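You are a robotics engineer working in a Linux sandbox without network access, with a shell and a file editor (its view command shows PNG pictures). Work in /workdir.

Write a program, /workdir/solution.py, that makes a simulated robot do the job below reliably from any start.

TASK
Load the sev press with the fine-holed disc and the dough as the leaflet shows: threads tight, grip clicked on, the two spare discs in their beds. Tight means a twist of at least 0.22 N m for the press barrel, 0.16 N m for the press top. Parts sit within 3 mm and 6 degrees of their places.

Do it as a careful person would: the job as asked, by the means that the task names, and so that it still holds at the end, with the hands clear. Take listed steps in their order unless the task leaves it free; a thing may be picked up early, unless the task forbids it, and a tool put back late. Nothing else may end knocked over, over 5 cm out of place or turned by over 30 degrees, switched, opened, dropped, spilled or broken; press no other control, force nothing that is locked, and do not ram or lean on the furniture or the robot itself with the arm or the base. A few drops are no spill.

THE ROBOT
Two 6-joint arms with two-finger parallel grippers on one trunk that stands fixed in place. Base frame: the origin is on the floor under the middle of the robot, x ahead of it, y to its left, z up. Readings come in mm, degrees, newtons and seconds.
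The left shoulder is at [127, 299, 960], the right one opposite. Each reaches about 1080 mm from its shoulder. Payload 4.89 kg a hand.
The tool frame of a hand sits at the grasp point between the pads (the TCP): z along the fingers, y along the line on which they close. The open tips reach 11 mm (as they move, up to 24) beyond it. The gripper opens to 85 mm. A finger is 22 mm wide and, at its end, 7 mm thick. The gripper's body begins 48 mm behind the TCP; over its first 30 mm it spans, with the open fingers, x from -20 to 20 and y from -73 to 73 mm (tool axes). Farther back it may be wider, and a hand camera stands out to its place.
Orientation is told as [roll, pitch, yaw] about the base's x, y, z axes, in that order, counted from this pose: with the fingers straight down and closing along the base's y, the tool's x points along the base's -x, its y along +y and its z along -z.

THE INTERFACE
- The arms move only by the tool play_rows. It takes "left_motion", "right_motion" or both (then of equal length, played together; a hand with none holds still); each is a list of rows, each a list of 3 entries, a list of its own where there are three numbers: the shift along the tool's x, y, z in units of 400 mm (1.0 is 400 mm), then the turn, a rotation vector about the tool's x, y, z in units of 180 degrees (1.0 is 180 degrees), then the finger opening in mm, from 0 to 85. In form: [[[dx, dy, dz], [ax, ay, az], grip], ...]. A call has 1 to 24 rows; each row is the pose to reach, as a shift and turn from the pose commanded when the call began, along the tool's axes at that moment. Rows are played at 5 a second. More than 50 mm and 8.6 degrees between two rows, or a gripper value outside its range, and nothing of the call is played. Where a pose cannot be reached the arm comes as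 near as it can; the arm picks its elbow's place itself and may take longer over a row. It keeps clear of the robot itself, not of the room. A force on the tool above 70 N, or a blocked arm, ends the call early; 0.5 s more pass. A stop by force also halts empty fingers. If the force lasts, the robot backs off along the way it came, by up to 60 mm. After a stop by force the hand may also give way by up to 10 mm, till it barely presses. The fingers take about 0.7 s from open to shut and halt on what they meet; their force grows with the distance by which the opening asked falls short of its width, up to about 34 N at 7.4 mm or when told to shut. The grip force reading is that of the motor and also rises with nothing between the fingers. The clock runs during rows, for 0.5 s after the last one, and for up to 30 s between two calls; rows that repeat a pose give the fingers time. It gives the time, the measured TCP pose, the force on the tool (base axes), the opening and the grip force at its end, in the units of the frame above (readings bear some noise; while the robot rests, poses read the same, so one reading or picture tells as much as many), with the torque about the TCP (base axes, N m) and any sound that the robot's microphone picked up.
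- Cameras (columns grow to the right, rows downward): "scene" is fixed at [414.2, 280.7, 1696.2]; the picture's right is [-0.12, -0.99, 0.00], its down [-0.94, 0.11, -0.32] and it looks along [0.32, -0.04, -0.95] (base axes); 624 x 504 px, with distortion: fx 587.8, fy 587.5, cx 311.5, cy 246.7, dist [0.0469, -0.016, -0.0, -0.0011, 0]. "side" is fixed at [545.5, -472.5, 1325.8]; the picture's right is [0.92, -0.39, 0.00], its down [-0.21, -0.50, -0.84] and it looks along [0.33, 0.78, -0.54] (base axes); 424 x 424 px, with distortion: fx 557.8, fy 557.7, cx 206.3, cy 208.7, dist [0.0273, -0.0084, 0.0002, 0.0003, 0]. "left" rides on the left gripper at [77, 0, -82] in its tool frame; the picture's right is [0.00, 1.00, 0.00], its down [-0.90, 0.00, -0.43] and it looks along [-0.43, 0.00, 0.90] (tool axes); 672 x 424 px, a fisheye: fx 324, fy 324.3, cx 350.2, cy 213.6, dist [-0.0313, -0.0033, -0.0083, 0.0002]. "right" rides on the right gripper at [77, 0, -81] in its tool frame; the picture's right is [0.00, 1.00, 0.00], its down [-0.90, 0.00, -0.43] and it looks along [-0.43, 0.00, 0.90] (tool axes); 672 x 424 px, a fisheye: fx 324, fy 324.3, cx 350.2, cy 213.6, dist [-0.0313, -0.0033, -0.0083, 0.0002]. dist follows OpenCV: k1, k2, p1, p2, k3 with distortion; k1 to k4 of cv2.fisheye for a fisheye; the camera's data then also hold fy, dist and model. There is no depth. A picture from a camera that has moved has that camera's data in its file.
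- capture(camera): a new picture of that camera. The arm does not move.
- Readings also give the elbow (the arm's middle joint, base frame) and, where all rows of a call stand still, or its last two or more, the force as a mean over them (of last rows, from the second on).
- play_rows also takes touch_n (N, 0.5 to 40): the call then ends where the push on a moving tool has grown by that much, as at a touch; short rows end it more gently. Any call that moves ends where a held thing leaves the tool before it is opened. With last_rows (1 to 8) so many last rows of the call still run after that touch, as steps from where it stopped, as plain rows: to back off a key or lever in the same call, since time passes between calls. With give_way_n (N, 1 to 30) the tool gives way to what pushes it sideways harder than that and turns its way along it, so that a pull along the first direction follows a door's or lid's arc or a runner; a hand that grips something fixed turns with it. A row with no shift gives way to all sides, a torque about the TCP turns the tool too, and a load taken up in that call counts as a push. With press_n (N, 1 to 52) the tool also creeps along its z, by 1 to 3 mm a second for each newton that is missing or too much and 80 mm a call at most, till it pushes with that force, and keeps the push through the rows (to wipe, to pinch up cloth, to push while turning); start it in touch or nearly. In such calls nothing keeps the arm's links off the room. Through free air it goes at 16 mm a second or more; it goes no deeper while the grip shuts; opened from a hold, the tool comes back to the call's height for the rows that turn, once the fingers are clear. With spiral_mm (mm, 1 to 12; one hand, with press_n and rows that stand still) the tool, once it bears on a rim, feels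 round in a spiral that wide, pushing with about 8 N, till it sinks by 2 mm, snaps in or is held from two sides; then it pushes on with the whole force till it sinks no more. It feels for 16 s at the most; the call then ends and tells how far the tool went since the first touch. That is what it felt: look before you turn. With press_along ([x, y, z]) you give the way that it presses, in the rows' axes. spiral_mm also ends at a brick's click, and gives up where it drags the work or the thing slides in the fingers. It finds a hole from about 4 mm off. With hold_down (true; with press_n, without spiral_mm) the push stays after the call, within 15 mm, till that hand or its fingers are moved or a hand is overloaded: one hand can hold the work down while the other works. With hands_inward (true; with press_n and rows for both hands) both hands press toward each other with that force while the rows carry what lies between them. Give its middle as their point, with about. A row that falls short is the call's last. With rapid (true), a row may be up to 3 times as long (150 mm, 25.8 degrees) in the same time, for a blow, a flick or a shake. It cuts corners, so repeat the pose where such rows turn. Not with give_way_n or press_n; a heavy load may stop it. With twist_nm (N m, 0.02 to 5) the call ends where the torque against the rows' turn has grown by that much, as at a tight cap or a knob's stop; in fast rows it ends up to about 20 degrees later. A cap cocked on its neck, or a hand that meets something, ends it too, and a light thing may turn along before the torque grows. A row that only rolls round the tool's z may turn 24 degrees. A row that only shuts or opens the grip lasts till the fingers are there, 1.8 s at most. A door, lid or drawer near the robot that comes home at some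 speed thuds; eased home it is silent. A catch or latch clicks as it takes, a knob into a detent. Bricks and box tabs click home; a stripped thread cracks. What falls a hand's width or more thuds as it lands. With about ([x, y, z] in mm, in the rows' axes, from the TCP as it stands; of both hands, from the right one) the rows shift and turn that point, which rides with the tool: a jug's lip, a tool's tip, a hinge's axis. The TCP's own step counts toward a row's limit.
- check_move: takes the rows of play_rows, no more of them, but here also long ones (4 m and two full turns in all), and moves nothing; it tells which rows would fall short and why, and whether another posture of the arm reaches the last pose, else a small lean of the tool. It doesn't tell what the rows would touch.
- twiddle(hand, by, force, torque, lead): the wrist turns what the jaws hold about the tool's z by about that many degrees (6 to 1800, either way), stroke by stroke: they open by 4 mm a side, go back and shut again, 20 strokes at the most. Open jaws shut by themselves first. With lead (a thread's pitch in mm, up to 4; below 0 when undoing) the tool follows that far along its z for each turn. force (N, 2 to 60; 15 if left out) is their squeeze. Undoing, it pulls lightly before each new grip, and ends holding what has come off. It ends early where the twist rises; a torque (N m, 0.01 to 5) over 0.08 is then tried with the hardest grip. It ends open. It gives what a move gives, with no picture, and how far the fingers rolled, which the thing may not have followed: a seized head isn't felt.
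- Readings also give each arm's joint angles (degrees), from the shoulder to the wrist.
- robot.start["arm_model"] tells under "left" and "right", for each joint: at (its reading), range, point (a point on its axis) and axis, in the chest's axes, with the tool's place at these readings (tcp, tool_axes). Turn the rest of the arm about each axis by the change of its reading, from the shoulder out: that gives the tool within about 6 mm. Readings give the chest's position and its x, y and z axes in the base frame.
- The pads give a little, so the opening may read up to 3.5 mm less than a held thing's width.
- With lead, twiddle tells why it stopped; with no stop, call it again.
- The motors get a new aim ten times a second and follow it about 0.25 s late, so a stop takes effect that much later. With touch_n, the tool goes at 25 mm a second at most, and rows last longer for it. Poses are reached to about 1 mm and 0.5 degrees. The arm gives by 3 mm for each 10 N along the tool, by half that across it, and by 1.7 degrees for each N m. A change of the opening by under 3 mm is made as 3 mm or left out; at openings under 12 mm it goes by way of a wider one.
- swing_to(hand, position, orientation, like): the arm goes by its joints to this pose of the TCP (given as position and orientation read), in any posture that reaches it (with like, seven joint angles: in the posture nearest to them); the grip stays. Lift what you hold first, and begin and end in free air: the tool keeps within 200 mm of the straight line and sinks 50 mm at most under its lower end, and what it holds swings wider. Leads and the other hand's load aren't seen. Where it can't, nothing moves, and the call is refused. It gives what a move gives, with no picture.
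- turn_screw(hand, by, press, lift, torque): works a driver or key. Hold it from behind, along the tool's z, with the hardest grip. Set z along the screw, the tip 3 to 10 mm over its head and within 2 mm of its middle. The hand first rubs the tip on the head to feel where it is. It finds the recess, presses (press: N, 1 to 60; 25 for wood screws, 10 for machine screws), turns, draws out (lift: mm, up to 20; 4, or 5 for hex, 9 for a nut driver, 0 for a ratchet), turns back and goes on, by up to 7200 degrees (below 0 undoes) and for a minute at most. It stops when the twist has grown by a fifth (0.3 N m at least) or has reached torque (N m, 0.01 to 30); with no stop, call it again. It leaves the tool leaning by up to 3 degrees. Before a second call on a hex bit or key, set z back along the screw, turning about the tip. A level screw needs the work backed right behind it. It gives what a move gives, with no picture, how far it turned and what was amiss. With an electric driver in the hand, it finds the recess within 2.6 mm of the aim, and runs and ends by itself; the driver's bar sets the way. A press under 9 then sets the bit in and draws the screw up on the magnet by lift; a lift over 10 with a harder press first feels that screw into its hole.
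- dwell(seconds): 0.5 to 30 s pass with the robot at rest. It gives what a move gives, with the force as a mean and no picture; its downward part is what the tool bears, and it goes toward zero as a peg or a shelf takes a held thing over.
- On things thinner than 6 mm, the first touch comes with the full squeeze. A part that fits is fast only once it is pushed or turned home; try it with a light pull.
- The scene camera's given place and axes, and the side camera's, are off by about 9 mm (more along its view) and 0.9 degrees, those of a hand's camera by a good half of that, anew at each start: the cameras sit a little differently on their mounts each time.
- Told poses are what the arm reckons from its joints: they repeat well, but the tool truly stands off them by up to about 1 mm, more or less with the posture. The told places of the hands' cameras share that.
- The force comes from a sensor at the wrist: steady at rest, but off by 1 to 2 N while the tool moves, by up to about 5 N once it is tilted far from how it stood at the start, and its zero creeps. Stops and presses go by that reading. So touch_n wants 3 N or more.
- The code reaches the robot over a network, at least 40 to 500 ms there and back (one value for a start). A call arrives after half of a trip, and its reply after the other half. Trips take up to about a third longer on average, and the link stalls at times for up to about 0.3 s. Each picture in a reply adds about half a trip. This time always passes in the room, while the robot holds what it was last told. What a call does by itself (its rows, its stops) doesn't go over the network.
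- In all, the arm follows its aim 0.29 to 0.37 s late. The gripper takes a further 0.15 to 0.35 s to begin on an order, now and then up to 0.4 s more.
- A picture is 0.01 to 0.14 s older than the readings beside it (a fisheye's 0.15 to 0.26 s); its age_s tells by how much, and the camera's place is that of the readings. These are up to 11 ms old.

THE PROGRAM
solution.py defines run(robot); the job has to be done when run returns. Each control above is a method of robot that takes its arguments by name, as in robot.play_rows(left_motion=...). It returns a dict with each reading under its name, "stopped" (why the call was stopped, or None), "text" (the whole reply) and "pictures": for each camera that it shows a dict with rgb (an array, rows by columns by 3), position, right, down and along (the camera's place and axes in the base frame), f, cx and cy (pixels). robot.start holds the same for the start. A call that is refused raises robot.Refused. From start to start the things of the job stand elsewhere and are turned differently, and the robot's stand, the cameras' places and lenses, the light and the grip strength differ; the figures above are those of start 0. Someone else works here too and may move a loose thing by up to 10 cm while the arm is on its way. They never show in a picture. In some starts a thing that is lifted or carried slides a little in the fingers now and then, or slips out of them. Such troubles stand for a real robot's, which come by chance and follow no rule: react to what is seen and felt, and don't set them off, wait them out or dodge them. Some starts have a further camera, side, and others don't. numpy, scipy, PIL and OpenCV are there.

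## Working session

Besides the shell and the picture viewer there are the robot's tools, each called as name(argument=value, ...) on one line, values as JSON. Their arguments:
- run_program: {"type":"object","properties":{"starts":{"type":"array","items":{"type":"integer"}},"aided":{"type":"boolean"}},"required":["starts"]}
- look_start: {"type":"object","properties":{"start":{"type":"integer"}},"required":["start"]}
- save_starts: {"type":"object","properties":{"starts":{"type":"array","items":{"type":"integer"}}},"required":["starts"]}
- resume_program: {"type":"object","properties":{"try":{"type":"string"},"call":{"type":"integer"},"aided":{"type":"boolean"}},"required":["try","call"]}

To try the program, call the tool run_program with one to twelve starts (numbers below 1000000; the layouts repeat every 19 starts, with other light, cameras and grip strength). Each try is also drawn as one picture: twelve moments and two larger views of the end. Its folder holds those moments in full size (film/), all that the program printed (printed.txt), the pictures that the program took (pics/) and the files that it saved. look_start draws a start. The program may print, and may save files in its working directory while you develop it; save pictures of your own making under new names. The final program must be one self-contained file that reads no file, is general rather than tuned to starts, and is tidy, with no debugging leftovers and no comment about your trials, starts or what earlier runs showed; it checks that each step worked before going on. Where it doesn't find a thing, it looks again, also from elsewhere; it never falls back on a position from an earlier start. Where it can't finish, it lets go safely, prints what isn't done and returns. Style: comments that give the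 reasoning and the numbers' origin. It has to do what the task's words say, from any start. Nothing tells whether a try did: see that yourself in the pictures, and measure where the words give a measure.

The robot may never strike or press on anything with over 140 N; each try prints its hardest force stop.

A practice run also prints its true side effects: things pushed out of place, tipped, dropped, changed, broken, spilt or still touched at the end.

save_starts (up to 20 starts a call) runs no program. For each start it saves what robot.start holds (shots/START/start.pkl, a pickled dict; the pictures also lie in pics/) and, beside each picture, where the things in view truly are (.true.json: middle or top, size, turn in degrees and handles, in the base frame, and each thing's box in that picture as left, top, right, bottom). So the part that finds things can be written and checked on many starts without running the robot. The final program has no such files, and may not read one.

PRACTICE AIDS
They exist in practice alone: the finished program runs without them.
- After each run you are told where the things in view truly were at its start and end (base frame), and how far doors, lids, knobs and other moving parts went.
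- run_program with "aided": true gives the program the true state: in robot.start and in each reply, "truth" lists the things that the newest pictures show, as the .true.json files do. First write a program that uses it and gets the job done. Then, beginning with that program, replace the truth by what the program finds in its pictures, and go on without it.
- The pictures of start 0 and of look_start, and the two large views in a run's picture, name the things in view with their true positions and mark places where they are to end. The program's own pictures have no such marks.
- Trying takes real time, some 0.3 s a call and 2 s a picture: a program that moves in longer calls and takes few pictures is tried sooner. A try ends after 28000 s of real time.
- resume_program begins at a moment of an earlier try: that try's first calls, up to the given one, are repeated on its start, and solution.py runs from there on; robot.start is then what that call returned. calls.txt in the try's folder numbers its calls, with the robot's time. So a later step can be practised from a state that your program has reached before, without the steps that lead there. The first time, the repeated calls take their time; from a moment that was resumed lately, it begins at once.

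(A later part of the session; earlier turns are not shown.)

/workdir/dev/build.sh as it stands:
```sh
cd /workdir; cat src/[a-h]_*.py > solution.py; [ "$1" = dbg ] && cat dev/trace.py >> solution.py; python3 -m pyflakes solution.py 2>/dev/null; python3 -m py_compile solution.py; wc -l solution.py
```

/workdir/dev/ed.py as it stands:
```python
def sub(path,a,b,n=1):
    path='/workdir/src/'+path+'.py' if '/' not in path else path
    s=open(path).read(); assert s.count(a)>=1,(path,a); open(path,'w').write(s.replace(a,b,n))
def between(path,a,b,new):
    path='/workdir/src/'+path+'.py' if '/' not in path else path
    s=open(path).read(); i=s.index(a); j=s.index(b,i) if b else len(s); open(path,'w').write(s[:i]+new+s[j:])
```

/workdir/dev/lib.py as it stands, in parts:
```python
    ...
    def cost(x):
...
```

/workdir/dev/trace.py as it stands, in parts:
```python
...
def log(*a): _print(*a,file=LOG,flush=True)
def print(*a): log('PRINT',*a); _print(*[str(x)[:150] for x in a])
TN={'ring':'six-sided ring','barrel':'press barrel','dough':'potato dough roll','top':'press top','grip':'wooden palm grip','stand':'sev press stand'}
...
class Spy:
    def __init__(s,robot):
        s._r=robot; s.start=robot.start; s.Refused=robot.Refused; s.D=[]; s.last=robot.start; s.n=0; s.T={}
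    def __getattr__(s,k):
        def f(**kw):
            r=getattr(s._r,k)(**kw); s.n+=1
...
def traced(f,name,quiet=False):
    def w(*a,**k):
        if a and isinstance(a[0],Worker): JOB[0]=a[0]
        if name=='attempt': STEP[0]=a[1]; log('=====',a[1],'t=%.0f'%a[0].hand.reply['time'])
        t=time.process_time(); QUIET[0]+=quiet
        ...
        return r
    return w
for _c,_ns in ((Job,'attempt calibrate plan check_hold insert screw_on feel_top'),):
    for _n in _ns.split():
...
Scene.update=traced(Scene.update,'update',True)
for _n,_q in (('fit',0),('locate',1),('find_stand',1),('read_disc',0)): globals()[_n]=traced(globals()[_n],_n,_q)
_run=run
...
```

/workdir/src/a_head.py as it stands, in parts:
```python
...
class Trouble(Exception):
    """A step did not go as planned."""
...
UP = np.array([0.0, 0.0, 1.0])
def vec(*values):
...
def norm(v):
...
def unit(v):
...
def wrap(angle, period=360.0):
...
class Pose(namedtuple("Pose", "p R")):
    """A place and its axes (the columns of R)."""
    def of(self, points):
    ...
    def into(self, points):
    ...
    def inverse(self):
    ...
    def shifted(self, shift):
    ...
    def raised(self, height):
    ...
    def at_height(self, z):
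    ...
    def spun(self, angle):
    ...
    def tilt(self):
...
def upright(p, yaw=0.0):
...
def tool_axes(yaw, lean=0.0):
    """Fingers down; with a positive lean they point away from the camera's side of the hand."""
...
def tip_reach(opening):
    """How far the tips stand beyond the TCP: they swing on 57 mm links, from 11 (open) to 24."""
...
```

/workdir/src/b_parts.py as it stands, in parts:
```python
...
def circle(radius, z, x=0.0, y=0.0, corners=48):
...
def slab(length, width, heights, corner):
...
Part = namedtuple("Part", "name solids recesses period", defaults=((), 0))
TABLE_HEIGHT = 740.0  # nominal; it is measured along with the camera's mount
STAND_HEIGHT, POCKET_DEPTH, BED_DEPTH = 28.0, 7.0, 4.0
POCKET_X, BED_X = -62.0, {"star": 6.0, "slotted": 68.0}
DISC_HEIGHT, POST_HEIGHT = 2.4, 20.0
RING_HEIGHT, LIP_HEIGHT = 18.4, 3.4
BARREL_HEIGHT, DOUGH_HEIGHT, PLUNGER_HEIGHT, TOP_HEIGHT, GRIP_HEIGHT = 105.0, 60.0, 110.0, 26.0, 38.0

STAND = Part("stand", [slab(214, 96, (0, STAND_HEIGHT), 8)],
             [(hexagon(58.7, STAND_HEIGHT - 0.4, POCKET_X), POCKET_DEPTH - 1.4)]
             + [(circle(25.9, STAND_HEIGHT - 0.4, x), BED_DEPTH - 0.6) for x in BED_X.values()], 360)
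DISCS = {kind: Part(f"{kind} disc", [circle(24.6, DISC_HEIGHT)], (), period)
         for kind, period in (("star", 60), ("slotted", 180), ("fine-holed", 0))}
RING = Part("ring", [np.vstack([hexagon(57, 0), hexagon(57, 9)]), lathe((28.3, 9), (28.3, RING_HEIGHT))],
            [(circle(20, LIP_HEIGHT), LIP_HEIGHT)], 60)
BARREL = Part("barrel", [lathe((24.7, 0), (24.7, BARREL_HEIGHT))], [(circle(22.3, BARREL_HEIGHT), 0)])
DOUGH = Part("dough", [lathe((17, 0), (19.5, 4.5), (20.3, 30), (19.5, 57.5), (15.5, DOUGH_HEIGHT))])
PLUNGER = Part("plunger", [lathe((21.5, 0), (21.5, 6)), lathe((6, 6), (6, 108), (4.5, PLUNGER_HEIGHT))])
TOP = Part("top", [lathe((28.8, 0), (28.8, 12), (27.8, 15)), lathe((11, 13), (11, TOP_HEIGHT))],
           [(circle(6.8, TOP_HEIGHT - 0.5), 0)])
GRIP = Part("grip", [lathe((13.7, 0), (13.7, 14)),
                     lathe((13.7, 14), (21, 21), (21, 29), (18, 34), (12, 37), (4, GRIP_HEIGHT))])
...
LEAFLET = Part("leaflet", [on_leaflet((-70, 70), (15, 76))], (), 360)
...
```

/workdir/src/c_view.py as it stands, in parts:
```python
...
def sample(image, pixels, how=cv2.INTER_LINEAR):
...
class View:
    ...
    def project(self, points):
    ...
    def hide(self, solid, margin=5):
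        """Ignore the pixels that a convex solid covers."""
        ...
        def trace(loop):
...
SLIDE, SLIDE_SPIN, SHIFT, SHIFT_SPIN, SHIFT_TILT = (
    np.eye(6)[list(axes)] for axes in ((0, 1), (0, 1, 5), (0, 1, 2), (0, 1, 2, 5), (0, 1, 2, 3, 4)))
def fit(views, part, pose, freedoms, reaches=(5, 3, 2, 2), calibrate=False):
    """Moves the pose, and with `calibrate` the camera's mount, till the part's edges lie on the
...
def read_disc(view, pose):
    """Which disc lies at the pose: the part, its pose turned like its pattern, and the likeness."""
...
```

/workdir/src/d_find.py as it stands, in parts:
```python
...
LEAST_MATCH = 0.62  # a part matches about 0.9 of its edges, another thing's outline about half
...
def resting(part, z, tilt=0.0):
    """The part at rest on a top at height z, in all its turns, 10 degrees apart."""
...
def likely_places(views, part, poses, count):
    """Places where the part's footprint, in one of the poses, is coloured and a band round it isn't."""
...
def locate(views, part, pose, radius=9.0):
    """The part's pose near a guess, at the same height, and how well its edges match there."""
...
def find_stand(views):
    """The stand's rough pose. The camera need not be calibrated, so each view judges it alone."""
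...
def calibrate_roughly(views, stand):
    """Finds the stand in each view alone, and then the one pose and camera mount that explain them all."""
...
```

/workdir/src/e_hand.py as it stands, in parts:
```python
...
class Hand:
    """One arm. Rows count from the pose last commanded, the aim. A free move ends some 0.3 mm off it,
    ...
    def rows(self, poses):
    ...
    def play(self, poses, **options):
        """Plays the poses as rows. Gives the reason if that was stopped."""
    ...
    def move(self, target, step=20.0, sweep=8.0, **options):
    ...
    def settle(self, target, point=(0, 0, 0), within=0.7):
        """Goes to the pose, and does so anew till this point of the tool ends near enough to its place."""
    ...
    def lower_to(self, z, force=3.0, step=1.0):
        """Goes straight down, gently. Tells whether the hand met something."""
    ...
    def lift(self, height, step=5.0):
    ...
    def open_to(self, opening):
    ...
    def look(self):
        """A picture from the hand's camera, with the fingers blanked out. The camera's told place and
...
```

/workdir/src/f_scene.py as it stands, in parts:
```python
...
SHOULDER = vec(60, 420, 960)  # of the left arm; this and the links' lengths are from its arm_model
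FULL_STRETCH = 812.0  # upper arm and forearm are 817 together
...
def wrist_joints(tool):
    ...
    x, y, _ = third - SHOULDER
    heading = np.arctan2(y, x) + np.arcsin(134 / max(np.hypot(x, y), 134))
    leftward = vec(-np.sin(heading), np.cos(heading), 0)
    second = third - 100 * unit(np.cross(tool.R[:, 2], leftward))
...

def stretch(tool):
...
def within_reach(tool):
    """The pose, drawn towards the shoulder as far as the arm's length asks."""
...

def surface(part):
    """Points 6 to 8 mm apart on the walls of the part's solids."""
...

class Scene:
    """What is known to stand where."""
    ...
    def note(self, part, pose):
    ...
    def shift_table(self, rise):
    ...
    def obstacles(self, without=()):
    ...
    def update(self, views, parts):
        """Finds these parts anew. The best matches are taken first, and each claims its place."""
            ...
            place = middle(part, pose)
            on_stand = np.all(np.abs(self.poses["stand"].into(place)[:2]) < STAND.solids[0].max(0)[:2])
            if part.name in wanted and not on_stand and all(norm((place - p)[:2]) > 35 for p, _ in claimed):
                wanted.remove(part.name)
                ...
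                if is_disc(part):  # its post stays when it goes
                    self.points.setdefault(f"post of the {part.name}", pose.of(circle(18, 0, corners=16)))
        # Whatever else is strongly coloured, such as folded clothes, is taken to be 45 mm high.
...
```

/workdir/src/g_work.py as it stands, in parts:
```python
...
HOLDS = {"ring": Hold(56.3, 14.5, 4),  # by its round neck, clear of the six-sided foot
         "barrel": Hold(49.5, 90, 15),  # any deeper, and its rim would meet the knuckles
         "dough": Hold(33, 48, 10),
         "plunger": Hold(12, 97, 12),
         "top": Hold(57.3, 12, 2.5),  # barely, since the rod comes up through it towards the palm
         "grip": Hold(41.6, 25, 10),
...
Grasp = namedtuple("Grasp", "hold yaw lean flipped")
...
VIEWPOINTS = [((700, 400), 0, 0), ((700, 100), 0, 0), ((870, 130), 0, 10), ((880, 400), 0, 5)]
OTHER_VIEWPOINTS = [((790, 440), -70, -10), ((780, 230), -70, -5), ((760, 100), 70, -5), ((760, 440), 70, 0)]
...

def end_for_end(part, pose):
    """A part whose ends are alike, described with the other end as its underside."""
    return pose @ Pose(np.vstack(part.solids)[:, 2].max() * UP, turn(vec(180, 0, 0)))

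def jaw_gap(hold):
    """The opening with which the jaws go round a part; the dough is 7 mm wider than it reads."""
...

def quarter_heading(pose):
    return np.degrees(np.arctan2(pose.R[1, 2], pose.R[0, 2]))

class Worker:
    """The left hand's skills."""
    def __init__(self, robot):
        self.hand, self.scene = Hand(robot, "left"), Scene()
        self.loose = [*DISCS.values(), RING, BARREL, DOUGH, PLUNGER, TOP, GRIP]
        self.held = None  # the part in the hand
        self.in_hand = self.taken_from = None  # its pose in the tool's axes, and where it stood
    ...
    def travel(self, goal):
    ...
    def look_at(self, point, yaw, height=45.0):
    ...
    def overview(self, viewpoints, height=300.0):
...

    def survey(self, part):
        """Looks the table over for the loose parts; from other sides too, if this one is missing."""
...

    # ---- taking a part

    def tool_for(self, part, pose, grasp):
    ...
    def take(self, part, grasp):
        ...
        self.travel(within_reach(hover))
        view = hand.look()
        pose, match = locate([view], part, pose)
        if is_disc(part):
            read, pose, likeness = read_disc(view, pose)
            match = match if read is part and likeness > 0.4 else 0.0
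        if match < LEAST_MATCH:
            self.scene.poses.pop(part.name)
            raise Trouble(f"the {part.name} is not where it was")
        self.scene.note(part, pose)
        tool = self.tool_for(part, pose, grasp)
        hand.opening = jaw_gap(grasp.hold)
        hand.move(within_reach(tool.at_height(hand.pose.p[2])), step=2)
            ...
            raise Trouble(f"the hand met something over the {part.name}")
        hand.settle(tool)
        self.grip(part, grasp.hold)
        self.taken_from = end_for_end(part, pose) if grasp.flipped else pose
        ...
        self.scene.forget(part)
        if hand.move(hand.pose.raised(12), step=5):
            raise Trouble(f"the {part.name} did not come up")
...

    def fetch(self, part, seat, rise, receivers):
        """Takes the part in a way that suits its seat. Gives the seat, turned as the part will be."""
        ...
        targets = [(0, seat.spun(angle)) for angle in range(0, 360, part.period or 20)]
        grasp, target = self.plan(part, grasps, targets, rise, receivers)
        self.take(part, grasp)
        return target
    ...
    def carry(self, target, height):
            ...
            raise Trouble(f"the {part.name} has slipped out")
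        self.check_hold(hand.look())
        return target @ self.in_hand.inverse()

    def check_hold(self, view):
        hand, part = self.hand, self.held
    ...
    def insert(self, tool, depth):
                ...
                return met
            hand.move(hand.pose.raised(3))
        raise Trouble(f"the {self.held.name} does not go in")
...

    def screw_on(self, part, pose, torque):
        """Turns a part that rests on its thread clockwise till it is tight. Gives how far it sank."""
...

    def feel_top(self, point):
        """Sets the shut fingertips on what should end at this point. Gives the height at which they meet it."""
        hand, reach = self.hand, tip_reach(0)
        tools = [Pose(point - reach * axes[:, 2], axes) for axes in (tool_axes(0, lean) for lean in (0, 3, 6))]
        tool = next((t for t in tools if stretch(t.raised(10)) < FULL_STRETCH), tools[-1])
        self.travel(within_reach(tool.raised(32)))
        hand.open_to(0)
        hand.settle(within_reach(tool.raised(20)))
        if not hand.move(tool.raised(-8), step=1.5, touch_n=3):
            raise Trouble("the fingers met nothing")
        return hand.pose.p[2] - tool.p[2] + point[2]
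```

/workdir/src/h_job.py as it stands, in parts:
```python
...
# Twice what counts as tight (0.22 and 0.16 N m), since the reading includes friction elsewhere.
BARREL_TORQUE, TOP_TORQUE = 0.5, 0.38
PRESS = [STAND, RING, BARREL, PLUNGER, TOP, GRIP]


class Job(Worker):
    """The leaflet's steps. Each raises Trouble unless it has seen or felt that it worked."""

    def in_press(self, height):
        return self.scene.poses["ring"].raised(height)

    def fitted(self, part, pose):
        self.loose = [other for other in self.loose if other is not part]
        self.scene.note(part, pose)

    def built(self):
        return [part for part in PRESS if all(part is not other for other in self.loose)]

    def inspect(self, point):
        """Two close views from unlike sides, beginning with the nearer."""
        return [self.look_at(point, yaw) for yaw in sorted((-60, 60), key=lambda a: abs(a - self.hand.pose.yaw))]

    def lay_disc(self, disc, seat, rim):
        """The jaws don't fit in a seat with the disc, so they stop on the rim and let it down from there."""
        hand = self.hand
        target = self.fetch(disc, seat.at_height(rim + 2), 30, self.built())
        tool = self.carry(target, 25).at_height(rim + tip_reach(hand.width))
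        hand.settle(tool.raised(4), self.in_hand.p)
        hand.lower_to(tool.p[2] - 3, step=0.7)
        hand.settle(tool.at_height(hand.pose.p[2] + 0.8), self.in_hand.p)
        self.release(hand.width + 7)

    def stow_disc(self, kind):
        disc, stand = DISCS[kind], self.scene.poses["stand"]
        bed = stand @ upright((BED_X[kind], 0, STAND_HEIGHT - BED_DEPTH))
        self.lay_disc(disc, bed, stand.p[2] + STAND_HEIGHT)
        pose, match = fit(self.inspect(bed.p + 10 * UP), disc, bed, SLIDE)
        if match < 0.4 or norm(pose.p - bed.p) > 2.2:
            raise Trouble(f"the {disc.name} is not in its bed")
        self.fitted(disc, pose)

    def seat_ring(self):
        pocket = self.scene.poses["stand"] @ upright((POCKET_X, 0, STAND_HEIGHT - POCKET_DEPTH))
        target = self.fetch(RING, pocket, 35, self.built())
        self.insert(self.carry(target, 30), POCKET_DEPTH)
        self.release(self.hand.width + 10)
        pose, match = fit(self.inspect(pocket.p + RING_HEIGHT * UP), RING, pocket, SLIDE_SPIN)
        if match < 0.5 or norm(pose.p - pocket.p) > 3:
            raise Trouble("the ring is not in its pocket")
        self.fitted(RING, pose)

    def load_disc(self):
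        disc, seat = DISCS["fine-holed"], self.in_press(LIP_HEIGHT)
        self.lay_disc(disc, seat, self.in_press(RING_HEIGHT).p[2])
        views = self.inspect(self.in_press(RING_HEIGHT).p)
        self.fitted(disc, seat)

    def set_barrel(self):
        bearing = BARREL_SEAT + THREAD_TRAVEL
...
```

```bash
cd /workdir && python3 - <<'E'
exec(open('dev/ed.py').read())
sub('b_parts','STAND_HEIGHT, POCKET_DEPTH, BED_DEPTH = 28.0, 7.0, 4.0','STAND_LENGTH, STAND_WIDTH, STAND_HEIGHT, POCKET_DEPTH, BED_DEPTH = 214.0, 96.0, 28.0, 7.0, 4.0')
sub('b_parts','slab(214, 96,','slab(STAND_LENGTH, STAND_WIDTH,')
open('src/b_parts.py','a').write('''

def body(part):
    return np.vstack(part.solids)


def above(part, height):
    """What shows of a part that is sunk in a seat up to this height."""
    return part._replace(solids=[np.maximum(solid, (-np.inf, -np.inf, height))
                                 for solid in part.solids if solid[:, 2].max() > height])


''')
import re,glob
for f in glob.glob('src/[d-h]_*.py'):
    s=open(f).read(); s=re.sub(r'np\.vstack\(([a-z_.]+)\.solids\)',r'body(\1)',s); s=s.replace('quarter_heading','heading'); open(f,'w').write(s)
sub('f_scene','''            on_stand = np.all(np.abs(self.poses["stand"].into(place)[:2]) < STAND.solids[0].max(0)[:2])
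''','''            on_stand = over_stand(self.poses["stand"], place)
''')
sub('f_scene','class Scene:','''def over_stand(stand, points, margin=0.0):
    return np.all(np.abs(stand.into(points)[..., :2]) < vec(STAND_LENGTH, STAND_WIDTH) / 2 + margin, -1)


class Scene:''')
sub('f_scene','''    heading = np.arctan2(y, x) + np.arcsin(134 / max(np.hypot(x, y), 134))
    leftward = vec(-np.sin(heading), np.cos(heading), 0)''','''    swing = np.arctan2(y, x) + np.arcsin(134 / max(np.hypot(x, y), 134))
    leftward = vec(-np.sin(swing), np.cos(swing), 0)''')
sub('f_scene','pose.of(circle(18, 0, corners=16))','pose.of(circle(25, 0, corners=24))')
sub('f_scene','def surface(part):','''def right_hand_on(point):
    """The right tool's pose for holding an upright rod there from the side, if the arm is long enough.
    Tipped down a little, the hand reaches farther, but its fingers take up more of the rod."""
    mirrored = point * (1, -1, 1)  # the arms are mirror images
    x, y, _ = mirrored - SHOULDER
    yaw = np.degrees(np.arctan2(y, x))
    for lean in (75, 70):
        axes = tool_axes(yaw, lean)
        tool = Pose(mirrored - 15 * axes[:, 2], axes)
        if stretch(tool) < FULL_STRETCH:
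            return Pose(tool.p * (1, -1, 1), tool_axes(-yaw, lean))
    return None


def surface(part):''')

sub('g_work','''        self.held = None  # the part in the hand''','''        self.fitted = [STAND]
        self.held = None  # the part in the hand''')
between('g_work','    def survey(','    # ---- taking a part','''    def inspect(self, point):
        """Two close views from unlike sides, beginning with the nearer."""
        return [self.look_at(point, yaw) for yaw in sorted((-60, 60), key=lambda a: abs(a - self.hand.pose.yaw))]

    def survey(self, part):
        """Looks the table over for the loose parts; from other sides too, if this one is missing."""
        for viewpoints in (VIEWPOINTS, OTHER_VIEWPOINTS):
            views = self.overview(viewpoints)
            self.follow_stand(views)
            self.scene.update(views, self.loose)
            if part.name in self.scene.poses:
                return
        raise Trouble(f"the {part.name} is not to be seen")

    def follow_stand(self, views):
        """Notes where the stand and all in it are, if it has been moved by more than such views err."""
        old = self.scene.poses["stand"]
        for view, part in itertools.product(views, self.fitted[1:]):
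            view.hide(self.scene.poses[part.name].of(body(part)))
        pose, match = locate(views, STAND, old)
        if match < LEAST_MATCH:
            guesses = likely_places(views, STAND, resting(STAND, self.scene.table), 3)
            pose, match = max((locate(views, STAND, g) for g in guesses if abs(wrap(g.yaw - old.yaw)) < 90),
                              key=lambda found: found[1], default=(old, 0))
        if match < 0.5:
            raise Trouble("the stand is not where it was")
        if norm(pose.p - old.p) > 2.5 or abs(wrap(pose.yaw - old.yaw)) > 2:
            self.move_stand(pose)

    def move_stand(self, pose):
        change = pose @ self.scene.poses["stand"].inverse()
        for part in self.fitted:
            self.scene.note(part, change @ self.scene.poses[part.name])

    def calibrate(self):
        """Fits the stand and the camera's mount together. Views with the hand turned both ways show the
        mount's shift, views from two heights its tilt. The high ones also tell where it is safe to go low.
        Sight hardly tells the table's height from the camera's, so that is felt."""
        self.hand.mount[:6] = 0
        far = self.overview(VIEWPOINTS)
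        try:
            stand = find_stand(far)
        except Trouble:
            far = self.overview(OTHER_VIEWPOINTS)
            stand = find_stand(far)
        x, y, _ = stand.p
        views = self.overview([((x, y + 17), 90, 0), ((x - 40, y), 0, 20), ((x, y - 17), -90, 0)], 200)
        stand, match = calibrate_roughly(far + views, stand)
        if match < 0.75:
            raise Trouble("the views of the stand disagree")
        self.scene.table = stand.p[2]
        self.scene.note(STAND, stand)
        self.scene.update(far, [*self.loose, LEAFLET])
        views += [self.look_at(stand.p + STAND_HEIGHT * UP, yaw, 55) for yaw in (-90, 90, 0)]
        flat_spot = stand.of((np.mean([*BED_X.values()]), 32, STAND_HEIGHT))
        stand = stand.at_height(self.feel_top(flat_spot) - STAND_HEIGHT)
        self.hand.lift(25)
        # The stand's outer edges are rounded; its recesses are sharp.
        stand, match = fit(views, STAND._replace(solids=[]), stand, SLIDE_SPIN, (8, 6, 4, 3, 2, 2), calibrate=True)
        if match < 0.7:
            raise Trouble("the views of the stand disagree")
        self.scene.shift_table(stand.p[2] - self.scene.table)
        self.scene.note(STAND, stand)

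''')
sub('g_work','''        if hand.move(hand.pose.raised(12), step=5):''','''        if hand.lift(12):''')
sub('g_work','''        hand.settle(tool)
        self.grip(part, grasp.hold)''','''        hand.move(tool)
        self.grip(part, grasp.hold)''')
sub('g_work','def fetch(self, part, seat, rise, receivers):','def fetch(self, part, seat, rise):')
sub('g_work','targets, rise, receivers)\n        self.take','targets, rise, self.fitted)\n        self.take')
between('g_work','        self.check_hold(hand.look())','    def check_hold','''        view = hand.look()
        self.check_hold(view)
        if over_stand(self.scene.poses["stand"], target.p):
            view.hide((hand.pose @ self.in_hand).of(body(part)))
            stand = self.scene.poses["stand"]
            self.follow_stand([view])
            if self.scene.poses["stand"] is not stand:
                raise Trouble("the stand has been moved")
        return target @ self.in_hand.inverse()

''')
sub('g_work','            hand.move(hand.pose.raised(3))','            hand.lift(3)')
between('g_work','    def screw_on(','    def feel_top','''    def screw_on(self, part, torque):
        """Turns a part that rests on its thread clockwise till it is tight."""
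        hand, hold = self.hand, HOLDS[part.name]
        tool = self.tool_for(part, self.scene.poses[part.name], Grasp(hold, 150, 0, False))
        hand.opening = jaw_gap(hold)
        self.travel(within_reach(tool.at_height(hand.pose.p[2])))
        if hand.move(tool.raised(3), step=5, touch_n=5):
            raise Trouble(f"the hand met something over the {part.name}")
        for _ in range(8):  # three turns seat it, and it may take one more to catch the thread
            hand.settle(tool)
            self.grip(part, hold)
            height = hand.pose.p[2]
            # The thread runs at 0.04 N m; a regrip alone changes the reading by up to 0.1.
            seated = hand.move(hand.aim.spun(-250), sweep=6, press_n=5, twist_nm=0.14)
            tool = tool.raised(-np.clip(height - hand.pose.p[2], 0, PITCH * 250 / 360))
            tight = seated and self.tighten(torque)
            hand.open_to(jaw_gap(hold))
            hand.lift(3)  # takes back the push
            if tight:
                return
        raise Trouble(f"the {part.name} does not tighten")

    def tighten(self, torque):
        """Turns on in small steps and reads the torque at rest. It climbs slowly over the last 25
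        degrees of a thread, then by 0.1 N m a degree."""
        hand = self.hand
        while hand.torque[2] < torque and hand.pose.yaw > -155:
            angle = -4 if hand.torque[2] < 0.18 else -1.5
            hand.play([hand.aim.spun(angle / 2)] + [hand.aim.spun(angle)] * 2)
        return hand.torque[2] >= torque

''')
between('g_work','    def feel_top',None,'''    def feel_top(self, point):
        """Sets the shut fingertips on what should end at this point. Gives the height at which they meet it."""
        hand = self.hand
        tools = [fingertips_at(point, 0, lean) for lean in (0, 3, 6)]
        tool = next((t for t in tools if stretch(t.raised(10)) < FULL_STRETCH), tools[-1])
        self.travel(within_reach(tool.raised(32)))
        hand.open_to(0)
        if not hand.move(tool.raised(6), step=5, touch_n=3) and not hand.lower_to(tool.p[2] - 8):
            raise Trouble("the fingers met nothing")
        return hand.pose.p[2] - tool.p[2] + point[2]

    def push_stand(self, shift):
        """Slides the stand along one of its axes with the shut fingers. They push towards its centre of
        weight, so that it hardly turns."""
        hand, scene, stand, way = self.hand, self.scene, self.scene.poses["stand"], unit(shift)
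        inward = np.round(way @ stand.R)
        face = stand.of(np.where(inward, -inward * (STAND_LENGTH, STAND_WIDTH, 0) / 2, LOADED_STAND_CENTRE))
        tools = [fingertips_at(face - 24 * way, yaw, lean)
                 for yaw in range(-150, 151, 15) for lean in range(-30, 31, 15)]
        near, far = scene.obstacles() - 10 * way, scene.obstacles(self.fitted) - shift
        costs = [scene.cost(tool, 0, np.vstack([near, far]), 40) for tool in tools]
        if min(costs) == np.inf:
            raise Trouble("there is no room to push the stand")
        tool = tools[np.argmin(costs)]
        self.travel(within_reach(tool.at_height(hand.pose.p[2])))
        hand.open_to(0)
        self.travel(tool.raised(30))
        if hand.lower_to(tool.p[2], force=5, step=4) or not hand.move(tool.shifted(25 * way), step=2, touch_n=3):
            raise Trouble("the fingers did not come to the stand's side")
        hand.move(hand.aim.shifted(shift), step=2.5)
        self.move_stand(stand.shifted(shift))
        hand.move(hand.aim.shifted(-15 * way), step=4)
        self.follow_stand(self.inspect(stand.p + shift + 150 * UP))
''')
sub('g_work','class Worker:','''def fingertips_at(point, yaw, lean):
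    """The tool's pose that puts the tips of the shut fingers at the point."""
    axes = tool_axes(yaw, lean)
    return Pose(point - tip_reach(0) * axes[:, 2], axes)


class Worker:''')
sub('g_work','''

def end_for_end''','''PITCH = 2.0  # of both threads
LOADED_STAND_CENTRE = (-25, 0, 14)  # the press, in the pocket, weighs nearly as much as the stand


def end_for_end''')
between('h_job','PRESS = [',None,'''

class Job(Worker):
    """The leaflet's steps. Each has an action, and a check that looks or feels whether it worked."""

    def in_stand(self, x, depth):
        return self.scene.poses["stand"] @ upright((x, 0, STAND_HEIGHT - depth))

    def in_press(self, height):
        return self.scene.poses["ring"].raised(height)

    # ---- checks

    def measure(self, part, seat, buried=0.0):
        """Close views of a seat, and the part's pose and match in them."""
        self.scene.points["seat"] = seat.of(surface(part))
        views = self.inspect(seat.p + body(part)[:, 2].max() * UP)
        del self.scene.points["seat"]
        return views, *fit(views, above(part, buried), seat, SHIFT, (8, 5, 3, 2, 2))

    def accept(self, part, pose):
        if part in self.loose:
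            self.loose.remove(part)
            self.fitted.append(part)
        self.scene.note(part, pose)
        return True

    def sits(self, part, seat, buried=0.0):
        """Whether the part is seen at its seat. The next part is aimed at this one's axis."""
        _, pose, match = self.measure(part, seat, buried)
        if match < 0.5 or abs(pose.p[2] - seat.p[2]) > 2.2 or norm(pose.p - seat.p) > 4:
            return False
        self.accept(part, pose.at_height(seat.p[2]))
        self.scene.note(RING, pose.at_height(self.scene.poses["ring"].p[2]))
        return True

    def disc_seat(self, kind):
        """The disc's pose in its seat, and the height of the rim round it."""
        if kind in BED_X:
            return self.in_stand(BED_X[kind], BED_DEPTH), self.in_stand(0, 0).p[2]
        return self.in_press(LIP_HEIGHT), self.in_press(RING_HEIGHT).p[2]

    def disc_sits(self, kind):
        """Whether the disc lies flat in its seat. One that rides on the rim, and so is 2 mm higher at its
        middle, is nudged in."""
        disc, (seat, rim) = DISCS[kind], self.disc_seat(kind)
        for _ in range(3):
            views, pose, match = self.measure(disc, seat)
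            read, _, likeness = max((read_disc(view, pose) for view in views), key=lambda guess: guess[2])
            if match < 0.5 or read is not disc or likeness < 0.35 or brassiness(views, pose) < 0.48:
                return False
            if pose.p[2] - seat.p[2] < 1.3:
                return self.accept(disc, seat)
            self.centre_disc(seat.at_height(rim).p, pose.p - seat.p)
        return False

    def dough_sits(self):
        """Whether the barrel's mouth is free and the dough's upper end shows down the bore."""
        if not self.sits(BARREL, self.in_press(BARREL_SEAT), RING_HEIGHT - BARREL_SEAT):
            return False
        yaw = self.hand.pose.yaw
        view = self.look_at(self.in_press(BARREL_RIM).p - 60 * tool_axes(yaw)[:, 0], yaw)
        end = Part("dough's end", [circle(19.5, DOUGH_HEIGHT - 1)])
        pose, match = fit([view], end, self.in_press(BARREL_SEAT), SLIDE, (4, 3, 2))
        return "dough" not in self.scene.poses and self.dropped and self.accept(DOUGH, self.in_press(BARREL_SEAT))

    # ---- actions

    def lay_disc(self, kind):
        """The jaws don't fit in a seat with the disc, so they stop over the rim and let it down from
        there. They open no wider than the seat, and so guide it."""
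        hand, (seat, rim) = self.hand, self.disc_seat(kind)
        target = self.fetch(DISCS[kind], seat.at_height(rim + 2), 30)
        tool = self.carry(target, 25).at_height(rim + tip_reach(hand.width))
        hand.move(tool.raised(5), step=5)
        hand.settle(tool.raised(1), self.in_hand.p, within=0.45)
        self.release(hand.width + 3.2)
        hand.lift(10)

    def centre_disc(self, point, offset):
        """Shuts the jaws to the seat's width, just over its rim, along the way that the disc is off."""
        hand, yaw = self.hand, wrap(np.degrees(np.arctan2(-offset[0], offset[1])), 180)
        tool = Pose(point + (tip_reach(50) + 0.7) * UP, tool_axes(yaw))
        hand.opening = 70
        self.travel(tool.raised(20))
        hand.move(tool, step=3, touch_n=3)
        hand.open_to(50)
        hand.open_to(56)

    def seat_ring(self):
        target = self.fetch(RING, self.in_stand(POCKET_X, POCKET_DEPTH), 35)
        self.insert(self.carry(target, 30), POCKET_DEPTH)
        self.release(self.hand.width + 10)

    def set_barrel(self):
        target = self.fetch(BARREL, self.in_press(BARREL_SEAT + THREAD_TRAVEL), 35)
        self.insert(self.carry(target, 30), RING_HEIGHT - BARREL_SEAT - THREAD_TRAVEL)
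        self.release(jaw_gap(HOLDS["barrel"]))

    def load_dough(self):
        # The rim would wedge the tips shut on the dough, so they stop 4 mm above it.
        self.dropped = False
        depth = HOLDS["dough"].height - HOLDS["dough"].past - 7
        target = self.fetch(DOUGH, self.in_press(BARREL_RIM - depth), depth + 20)
        self.insert(self.carry(target, depth + 20), depth)
        self.release(50)
        self.dropped = True

    def load_plunger(self):
        hand = self.hand
        target = self.fetch(PLUNGER, self.in_press(BARREL_RIM - 2), 22)
        tool = self.carry(target, 22)
        self.insert(tool, 2.4)
        # Below the bore's chamfer it is a push fit. The arm gives under that push, so it takes a few tries.
        goal = tool.p[2] + 2 - (BARREL_RIM - PLUNGER_SEAT)
        for _ in range(5):
            hand.lower_to(goal - 1.5, force=25, step=3)
            if hand.pose.p[2] < goal:
                break
        hand.lift(np.clip(hand.force[2] / 2, 0, 8))
        self.release(40)

    def set_top(self):
        bearing = BARREL_RIM - TOP_SKIRT + THREAD_TRAVEL
        to_tip = ROD_TIP - bearing
        target = self.fetch(TOP, self.in_press(bearing), to_tip + 16)
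        tool = self.carry(target, to_tip + 16)
        self.insert(tool.raised(to_tip - TOP_SKIRT - 10), 10)
        self.hand.lower_to(tool.p[2] + 9, step=4)
        self.insert(tool, TOP_SKIRT - THREAD_TRAVEL)
        self.release(jaw_gap(HOLDS["top"]))

    def set_grip(self):
        target = self.fetch(GRIP, self.in_press(ROD_TIP - GRIP_SOCKET), GRIP_SOCKET + 16)
        self.insert(self.carry(target, GRIP_SOCKET + 16), GRIP_SOCKET)
        self.release(jaw_gap(HOLDS["grip"]))

    def click_grip(self):
        """The click takes more force than the plunger's fit and the dough bear, so the right hand holds
        the rod against it. If the rod is beyond that arm's reach, the stand is slid nearer for the while."""
        home, shift = self.scene.poses["stand"], self.shift_into_reach()
        if norm(shift):
            self.push_stand(shift)
            if not self.sits(GRIP, self.in_press(ROD_TIP - GRIP_SOCKET)):
                raise Trouble("the grip is not on the rod")
        self.press_grip_home()
        if norm(shift):
            self.push_stand(-shift)

    def shift_into_reach(self):
        """The shortest free slide of the stand that brings the rod within the right arm's reach."""
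        stand, rod = self.scene.poses["stand"], self.in_press(ROD_HOLD).p
        if right_hand_on(rod):
            return np.zeros(3)
        others = self.scene.obstacles(self.fitted)
        others = others[~over_stand(stand, others, 5)]
        for distance, way in itertools.product(range(12, 120, 4), [*stand.R.T[:2], *-stand.R.T[:2]]):
            # The push may fall 8 mm short, as the arm gives and the stand turns.
            if right_hand_on(rod + (distance - 8) * way) and not over_stand(stand, others - distance * way).any():
                return distance * way
        raise Trouble("the right hand cannot reach the rod")

    def press_grip_home(self):
        left, right = self.hand, self.right
        tool = right_hand_on(self.in_press(ROD_HOLD).p)
        if not tool:
            raise Trouble("the right hand cannot reach the rod")
        before, rest = tool.shifted(-70 * tool.R[:, 2]), right.aim
        self.feel_top(self.in_press(ROD_TIP - GRIP_SOCKET + GRIP_HEIGHT).p)
        lowest, left.sounds = left.pose.p[2] - 7, []  # the plunger springs back by 5 mm, no more
        right.opening = 40
        try:
            if right.move(before, step=30, sweep=6) or right.move(tool, step=4, touch_n=8):
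                raise Trouble("the right hand met something")
            right.open_to(0)
            if abs(right.width - HOLDS["plunger"].width) > 3:
                raise Trouble("the right hand missed the rod")
            # An arm gives half as much across its tool as along it, so these steps keep the rod still.
            while not left.sounds and left.pose.p[2] > lowest and left.force[2] < 50:
                reply = left.robot.play_rows(left_motion=left.rows([left.aim.raised(-1.5)] * 3),
                                             right_motion=right.rows([right.aim.raised(0.55)] * 3))
                left.read(reply)
                right.read(reply)
        finally:
            right.open_to(40)
            left.lift(left.force[2] / 1.5 + 25)
            right.move(before, step=8)
            right.move(rest, step=30, sweep=6)
        if not left.sounds:
            raise Trouble("the grip does not click")

    # ---- the order

    def steps(self):
        def disc(kind):
            return lambda: self.lay_disc(kind), lambda: self.disc_sits(kind)

        def at(part, height, buried=0.0):
            return lambda: self.sits(part, self.in_press(height), buried)

        top_seat, grip_seat = BARREL_RIM - TOP_SKIRT, ROD_TIP - GRIP_SOCKET
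        return [
            Step("finding the stand", self.calibrate, lambda: True, True),
            Step("star disc into its bed", *disc("star")),
            Step("slotted disc into its bed", *disc("slotted")),
            Step("ring into the stand", self.seat_ring,
                 lambda: self.sits(RING, self.in_stand(POCKET_X, POCKET_DEPTH), POCKET_DEPTH)),
            Step("fine-holed disc into the ring", *disc("fine-holed")),
            Step("barrel into the ring", self.set_barrel, at(BARREL, BARREL_SEAT + THREAD_TRAVEL, 7)),
            Step("barrel screwed tight", lambda: self.screw_on(BARREL, BARREL_TORQUE), at(BARREL, BARREL_SEAT, 13), True),
            Step("dough into the barrel", self.load_dough, self.dough_sits),
            Step("plunger onto the dough", self.load_plunger, at(PLUNGER, PLUNGER_SEAT, 6)),
            Step("top over the rod", self.set_top, at(TOP, top_seat + THREAD_TRAVEL)),
            Step("top screwed tight", lambda: self.screw_on(TOP, TOP_TORQUE), at(TOP, top_seat), True),
            Step("grip onto the rod", self.set_grip, at(GRIP, grip_seat)),
            Step("grip clicked on", self.click_grip, at(GRIP, grip_seat - 1), True)]

    def attempt(self, step):
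        """Up to four tries. The check follows trouble too: a part may have slipped into its very seat."""
        for _ in range(4):
            try:
                step.action()
            except (Trouble, self.hand.robot.Refused) as trouble:
                print(f"{step.name}: {trouble}")
                self.let_go()
                if step.felt:
                    continue
            if step.check():
                return True
            print(f"{step.name}: not in place yet")
        return False


def run(robot):
    job = Job(robot)
    job.right.move(Pose(vec(480, -330, 1080), tool_axes(0)), step=40)  # beside its shoulder, out of the way
    steps = job.steps()
    while steps and job.attempt(steps[0]):
        steps.pop(0)
    with contextlib.suppress(Trouble):
        job.travel(Pose(vec(600, 400, job.scene.table + 300), tool_axes(0)))
    print("Not done: " + "; ".join(step.name for step in steps) if steps else "The sev press is loaded.")
''')
sub('h_job','''BARREL_TORQUE, TOP_TORQUE = 0.5, 0.38
''','''BARREL_TORQUE, TOP_TORQUE = 0.5, 0.38
ROD_HOLD = BARREL_RIM - TOP_SKIRT + TOP_HEIGHT + 16  # where a 22 mm finger fits between top and grip

# `felt`: only the action can tell that it worked, by a torque or a click; the check then adds to that.
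Step = namedtuple("Step", "name action check felt", defaults=(False,))
''')
sub('g_work','self.hand, self.scene = Hand(robot, "left"), Scene()','self.hand, self.right, self.scene = Hand(robot, "left"), Hand(robot, "right"), Scene()')
open('src/c_view.py','a').write('''def brassiness(views, pose):
    """The warmth of a disc's face, outside its pattern."""
    return np.median([sample(view.warmth, view.project(pose.of(circle(21.5, DISC_HEIGHT)))[None]) for view in views])


''')
sub('dev/trace.py',"STEP[0]=a[1]; log('=====',a[1],'t=%.0f'%a[0].hand.reply['time'])","STEP[0]=a[1].name; log('=====',a[1].name,'t=%.0f'%a[0].hand.robot.last['time'])")
sub('dev/trace.py',"('read_disc',0))","('read_disc',0),('brassiness',0),('calibrate_roughly',1))")
sub('dev/trace.py',"screw_on feel_top'","screw_on feel_top shift_into_reach push_stand'")
sub('dev/trace.py',"""                s.last=r
""","""                s.last=r
                if 'right_motion' in kw: log('   R',vec(*r['right_position']),'F',vec(*r['right_ft_force']),'w',r['right_grip_width'],r['right_grip_force'],'elbow',r['right_joint angles'][3])
""")
sub('dev/trace.py',"def print(*a): log('PRINT',*a); _print(*[str(x)[:150] for x in a])","def print(*a): log('PRINT',*a); _print(*[str(x)[:110] for x in a])")
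E
sh dev/build.sh dbg; df -h /workdir | tail -1
```

```text
1465 solution.py
/dev/vda        252G  2.2G   79G   3% /
```

run_program(starts=[30,31,27,19,22,37], aided=true)

```text
start 30: the program ran to its end; ended at 382 s after 179 calls; force stops 0; side effects: none; picture: runs/027_start30/film.png
truly, at the start (base frame, mm): sev press stand middle [899.0, 276.0, 754.0], turned -127.0 degrees; six-sided ring middle [745.0, 351.0, 749.0], turned -93.0 degrees; fine-holed disc middle [723.0, 180.0, 761.0], turned -98.0 degrees; potato dough roll middle [808.0, 19.0, 770.0], turned -14.0 degrees; plunger middle [921.0, 452.0, 795.0], turned 167.0 degrees; star disc middle [712.0, 103.0, 761.0], turned -98.0 degrees; slotted disc middle [734.0, 257.0, 761.0], turned -98.0 degrees; press barrel middle [691.0, 444.0, 765.0], turned -51.0 degrees; press top middle [797.0, 451.0, 753.0], turned 145.0 degrees; wooden palm grip middle [815.0, 91.0, 759.0], turned 34.0 degrees; disc board middle [723.0, 180.0, 750.0], turned -98.0 degrees; folded blue t-shirt middle [875.0, -178.0, 771.0], turned -89.0 degrees; folded blue t-shirt middle [873.0, -175.0, 750.0], turned -91.0 degrees
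truly, at the end (base frame, mm): sev press stand middle [899.0, 276.0, 754.0], turned -127.0 degrees; six-sided ring middle [745.0, 351.0, 749.0], turned -93.0 degrees; fine-holed disc middle [723.0, 180.0, 761.0], turned -98.0 degrees; potato dough roll middle [808.0, 19.0, 770.0], turned -14.0 degrees; plunger middle [921.0, 452.0, 795.0], turned 167.0 degrees; star disc middle [895.0, 271.0, 765.0], turned -128.0 degrees; slotted disc middle [811.0, 234.0, 769.0], turned -118.0 degrees; press barrel middle [691.0, 444.0, 765.0], turned -51.0 degrees; press top middle [797.0, 451.0, 753.0], turned 145.0 degrees; wooden palm grip middle [815.0, 91.0, 759.0], turned 34.0 degrees; disc board middle [723.0, 180.0, 750.0], turned -98.0 degrees
slotted disc into its bed: the hand did not arrive (stopped in row 9 (left hand): the held thing left the tool
slotted disc into its bed: not in place yet
slotted disc into its bed: the slotted disc is not to be seen
slotted disc into its bed: not in place yet
slotted disc into its bed: the slotted disc is not to be seen
slotted disc into its bed: not in place yet
slotted disc into its bed: the slotted disc is not to be seen
slotted disc into its bed: not in place yet
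Not done: slotted disc into its bed; ring into the stand; fine-holed disc into the ring; barrel into the ring;

start 31: the program ran to its end; ended at 982 s after 497 calls; force stops 0; side effects: none; picture: runs/027_start31/film.png
truly, at the start (base frame, mm): sev press stand middle [881.0, 284.0, 754.0], turned -93.0 degrees; six-sided ring middle [660.0, 389.0, 749.0], turned -175.0 degrees; fine-holed disc middle [769.0, 309.0, 761.0], turned -92.0 degrees; potato dough roll middle [654.0, 197.0, 770.0], turned -146.0 degrees; plunger middle [626.0, 513.0, 795.0], turned 137.0 degrees; star disc middle [767.0, 231.0, 761.0], turned -92.0 degrees; slotted disc middle [771.0, 387.0, 761.0], turned -92.0 degrees; press barrel middle [720.0, 542.0, 765.0], turned -74.0 degrees; press top middle [875.0, 471.0, 753.0], turned 93.0 degrees; wooden palm grip middle [673.0, 65.0, 759.0], turned 84.0 degrees; folded blue t-shirt middle [825.0, -128.0, 771.0], turned -89.0 degrees; folded blue t-shirt middle [823.0, -125.0, 750.0], turned -91.0 degrees; steel saucer middle [857.0, 100.0, 745.0], turned 180.0 degrees
truly, at the end (base frame, mm): sev press stand middle [881.0, 284.0, 754.0], turned -93.0 degrees; six-sided ring middle [883.0, 345.0, 770.0], turned -157.0 degrees; fine-holed disc middle [884.0, 345.0, 766.0], turned -122.0 degrees; potato dough roll middle [884.0, 345.0, 797.0], turned -133.0 degrees; plunger middle [883.0, 345.0, 882.0], turned 145.0 degrees; star disc middle [880.0, 277.0, 765.0], turned -91.0 degrees; slotted disc middle [878.0, 215.0, 765.0], turned -90.0 degrees; press barrel middle [883.0, 345.0, 820.0], turned -100.0 degrees; press top middle [884.0, 345.0, 873.0], turned 101.0 degrees; wooden palm grip middle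 [673.0, 65.0, 759.0], turned 84.0 degrees; disc board middle [769.0, 309.0, 750.0], turned -92.0 degrees
barrel into the ring: the barrel does not go in
barrel into the ring: not in place yet
top over the rod: not in place yet
top over the rod: the top is not to be seen
top over the rod: not in place yet
top over the rod: the top is not to be seen
top over the rod: not in place yet
top over the rod: the top is not to be seen
top over the rod: not in place yet
Not done: top over the rod; top screwed tight; grip onto the rod; grip clicked on

start 27: the program ran to its end; ended at 639 s after 301 calls; force stops 0; side effects: sev dough broken; picture: runs/027_start27/film.png
truly, at the start (base frame, mm): sev press stand middle [812.0, 225.0, 754.0], turned -100.0 degrees; six-sided ring middle [716.0, 443.0, 749.0], turned 10.0 degrees; fine-holed disc middle [689.0, 213.0, 761.0], turned -80.0 degrees; potato dough roll middle [756.0, 44.0, 770.0], turned 19.0 degrees; plunger middle [917.0, 410.0, 795.0], turned 60.0 degrees; star disc middle [702.0, 137.0, 761.0], turned -80.0 degrees; slotted disc middle [675.0, 290.0, 761.0], turned -80.0 degrees; press barrel middle [930.0, 260.0, 765.0], turned 70.0 degrees; press top middle [810.0, 409.0, 753.0], turned -175.0 degrees; wooden palm grip middle [658.0, -7.0, 759.0], turned -165.0 degrees; disc board middle [689.0, 213.0, 750.0], turned -80.0 degrees; steel saucer middle [857.0, 50.0, 745.0], turned 180.0 degrees; folded blue t-shirt middle [825.0, -178.0, 771.0], turned -89.0 degrees; folded blue t-shirt middle [823.0, -175.0, 750.0], turned -91.0 degrees
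truly, at the end (base frame, mm): sev press stand middle [812.0, 225.0, 754.0], turned -100.0 degrees; six-sided ring middle [823.0, 285.0, 770.0], turned 16.0 degrees; fine-holed disc middle [823.0, 286.0, 766.0], turned -60.0 degrees; potato dough roll middle [756.0, 43.0, 770.0], turned 19.0 degrees; plunger middle [917.0, 410.0, 795.0], turned 60.0 degrees; star disc middle [811.0, 219.0, 765.0], turned -100.0 degrees; slotted disc middle [800.0, 157.0, 765.0], turned -99.0 degrees; press barrel middle [823.0, 285.0, 820.0], turned -132.0 degrees; press top middle [810.0, 409.0, 753.0], turned -175.0 degrees; wooden palm grip middle [658.0, -7.0, 759.0], turned -165.0 degrees; disc board middle [689.0, 213.0, 750.0], turned -80.0 degrees
dough into the barrel: the jaws missed the dough
dough into the barrel: not in place yet
dough into the barrel: the dough is not where it was
dough into the barrel: not in place yet
dough into the barrel: the dough is not where it was
dough into the barrel: not in place yet
dough into the barrel: there is no room to take the dough
dough into the barrel: not in place yet
Not done: dough into the barrel; plunger onto the dough; top over the rod; top screwed tight; grip onto the ro

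start 19: the program ran to its end; ended at 1274 s after 526 calls; force stops 0; side effects: sev dough broken; picture: runs/027_start19/film.png
truly, at the start (base frame, mm): sev press stand middle [847.0, 229.0, 754.0], turned -110.0 degrees; six-sided ring middle [711.0, 439.0, 749.0], turned 24.0 degrees; fine-holed disc middle [660.0, 249.0, 761.0], turned -98.0 degrees; potato dough roll middle [967.0, -14.0, 770.0], turned -101.0 degrees; plunger middle [907.0, 434.0, 795.0], turned 168.0 degrees; star disc middle [649.0, 172.0, 761.0], turned -98.0 degrees; slotted disc middle [671.0, 327.0, 761.0], turned -98.0 degrees; press barrel middle [627.0, 462.0, 765.0], turned -13.0 degrees; press top middle [811.0, 424.0, 753.0], turned 51.0 degrees; wooden palm grip middle [703.0, 8.0, 759.0], turned -36.0 degrees; disc board middle [660.0, 249.0, 750.0], turned -98.0 degrees; folded blue t-shirt middle [825.0, -178.0, 771.0], turned -89.0 degrees; folded blue t-shirt middle [823.0, -175.0, 750.0], turned -91.0 degrees; steel saucer middle [857.0, 50.0, 745.0], turned 180.0 degrees
truly, at the end (base frame, mm): sev press stand middle [847.0, 229.0, 754.0], turned -110.0 degrees; six-sided ring middle [869.0, 286.0, 770.0], turned 66.0 degrees; fine-holed disc middle [869.0, 287.0, 766.0], turned -114.0 degrees; potato dough roll middle [868.0, 286.0, 797.0], turned -95.0 degrees; plunger middle [869.0, 285.0, 882.0], turned 174.0 degrees; star disc middle [845.0, 224.0, 765.0], turned -111.0 degrees; slotted disc middle [824.0, 163.0, 765.0], turned -114.0 degrees; press barrel middle [869.0, 286.0, 820.0], turned -64.0 degrees; press top middle [869.0, 286.0, 874.0], turned 56.0 degrees; wooden palm grip middle [869.0, 285.0, 943.0], turned -25.0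 degrees; disc board middle [660.0, 249.0, 750.0], turned -98.0 degrees
slotted disc into its bed: not in place yet
slotted disc into its bed: the slotted disc is not to be seen
fine-holed disc into the ring: not in place yet
fine-holed disc into the ring: there is no room to take the fine-holed disc
fine-holed disc into the ring: not in place yet
fine-holed disc into the ring: there is no room to take the fine-holed disc
dough into the barrel: the dough is not where it was
dough into the barrel: not in place yet
The sev press is loaded.

start 22: the program ran to its end; ended at 562 s after 294 calls; force stops 0; side effects: sev dough broken; picture: runs/027_start22/film.png
truly, at the start (base frame, mm): sev press stand middle [834.0, 268.0, 754.0], turned 123.0 degrees; six-sided ring middle [661.0, 347.0, 749.0], turned -37.0 degrees; fine-holed disc middle [692.0, 185.0, 761.0], turned -90.0 degrees; potato dough roll middle [622.0, 165.0, 770.0], turned 66.0 degrees; plunger middle [909.0, 440.0, 795.0], turned 72.0 degrees; star disc middle [692.0, 107.0, 761.0], turned -90.0 degrees; slotted disc middle [692.0, 263.0, 761.0], turned -90.0 degrees; press barrel middle [716.0, 479.0, 765.0], turned -107.0 degrees; press top middle [836.0, 464.0, 753.0], turned -92.0 degrees; wooden palm grip middle [739.0, -2.0, 759.0], turned 75.0 degrees; disc board middle [692.0, 185.0, 750.0], turned -90.0 degrees; steel saucer middle [857.0, 50.0, 745.0], turned 180.0 degrees; folded blue t-shirt middle [825.0, -178.0, 771.0], turned -89.0 degrees; folded blue t-shirt middle [823.0, -175.0, 750.0], turned -91.0 degrees
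truly, at the end (base frame, mm): sev press stand middle [834.0, 268.0, 754.0], turned 123.0 degrees; six-sided ring middle [867.0, 217.0, 770.0], turned -1.0 degrees; fine-holed disc middle [866.0, 216.0, 766.0], turned -78.0 degrees; potato dough roll middle [622.0, 165.0, 770.0], turned 72.0 degrees; plunger middle [909.0, 440.0, 795.0], turned 72.0 degrees; star disc middle [830.0, 274.0, 765.0], turned -117.0 degrees; slotted disc middle [797.0, 326.0, 765.0], turned -56.0 degrees; press barrel middle [867.0, 217.0, 820.0], turned 169.0 degrees; press top middle [836.0, 464.0, 753.0], turned -92.0 degrees; wooden palm grip middle [739.0, -2.0, 759.0], turned 75.0 degrees; disc board middle [692.0, 185.0, 750.0], turned -90.0 degrees
dough into the barrel: the jaws missed the dough
dough into the barrel: not in place yet
dough into the barrel: the jaws missed the dough
dough into the barrel: not in place yet
dough into the barrel: the dough is not where it was
dough into the barrel: not in place yet
dough into the barrel: the dough is not to be seen
dough into the barrel: not in place yet
Not done: dough into the barrel; plunger onto the dough; top over the rod; top screwed tight; grip onto the ro

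start 37: the program ran to its end; ended at 804 s after 408 calls; force stops 0; side effects: none; picture: runs/027_start37/film.png
truly, at the start (base frame, mm): sev press stand middle [891.0, 242.0, 754.0], turned -95.0 degrees; six-sided ring middle [1006.0, 395.0, 749.0], turned 57.0 degrees; fine-holed disc middle [774.0, 147.0, 761.0], turned -83.0 degrees; potato dough roll middle [886.0, 78.0, 770.0], turned 82.0 degrees; plunger middle [997.0, 236.0, 795.0], turned -174.0 degrees; star disc middle [783.0, 70.0, 761.0], turned -83.0 degrees; slotted disc middle [764.0, 225.0, 761.0], turned -83.0 degrees; press barrel middle [828.0, 482.0, 765.0], turned -50.0 degrees; press top middle [783.0, 366.0, 753.0], turned -104.0 degrees; wooden palm grip middle [859.0, -8.0, 759.0], turned -72.0 degrees; disc board middle [774.0, 147.0, 750.0], turned -83.0 degrees
truly, at the end (base frame, mm): sev press stand middle [891.0, 242.0, 754.0], turned -95.0 degrees; six-sided ring middle [897.0, 303.0, 770.0], turned 81.0 degrees; fine-holed disc middle [897.0, 302.0, 766.0], turned -76.0 degrees; potato dough roll middle [897.0, 303.0, 797.0], turned 80.0 degrees; plunger middle [898.0, 303.0, 882.0], turned -172.0 degrees; star disc middle [891.0, 235.0, 765.0], turned -92.0 degrees; slotted disc middle [885.0, 173.0, 765.0], turned -98.0 degrees; press barrel middle [897.0, 303.0, 820.0], turned 172.0 degrees; press top middle [897.0, 303.0, 874.0], turned -103.0 degrees; wooden palm grip middle [898.0, 303.0, 943.0], turned -126.0 degrees; disc board middle [774.0, 147.0, 750.0], turned -83.0 degrees
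The sev press is loaded.
```

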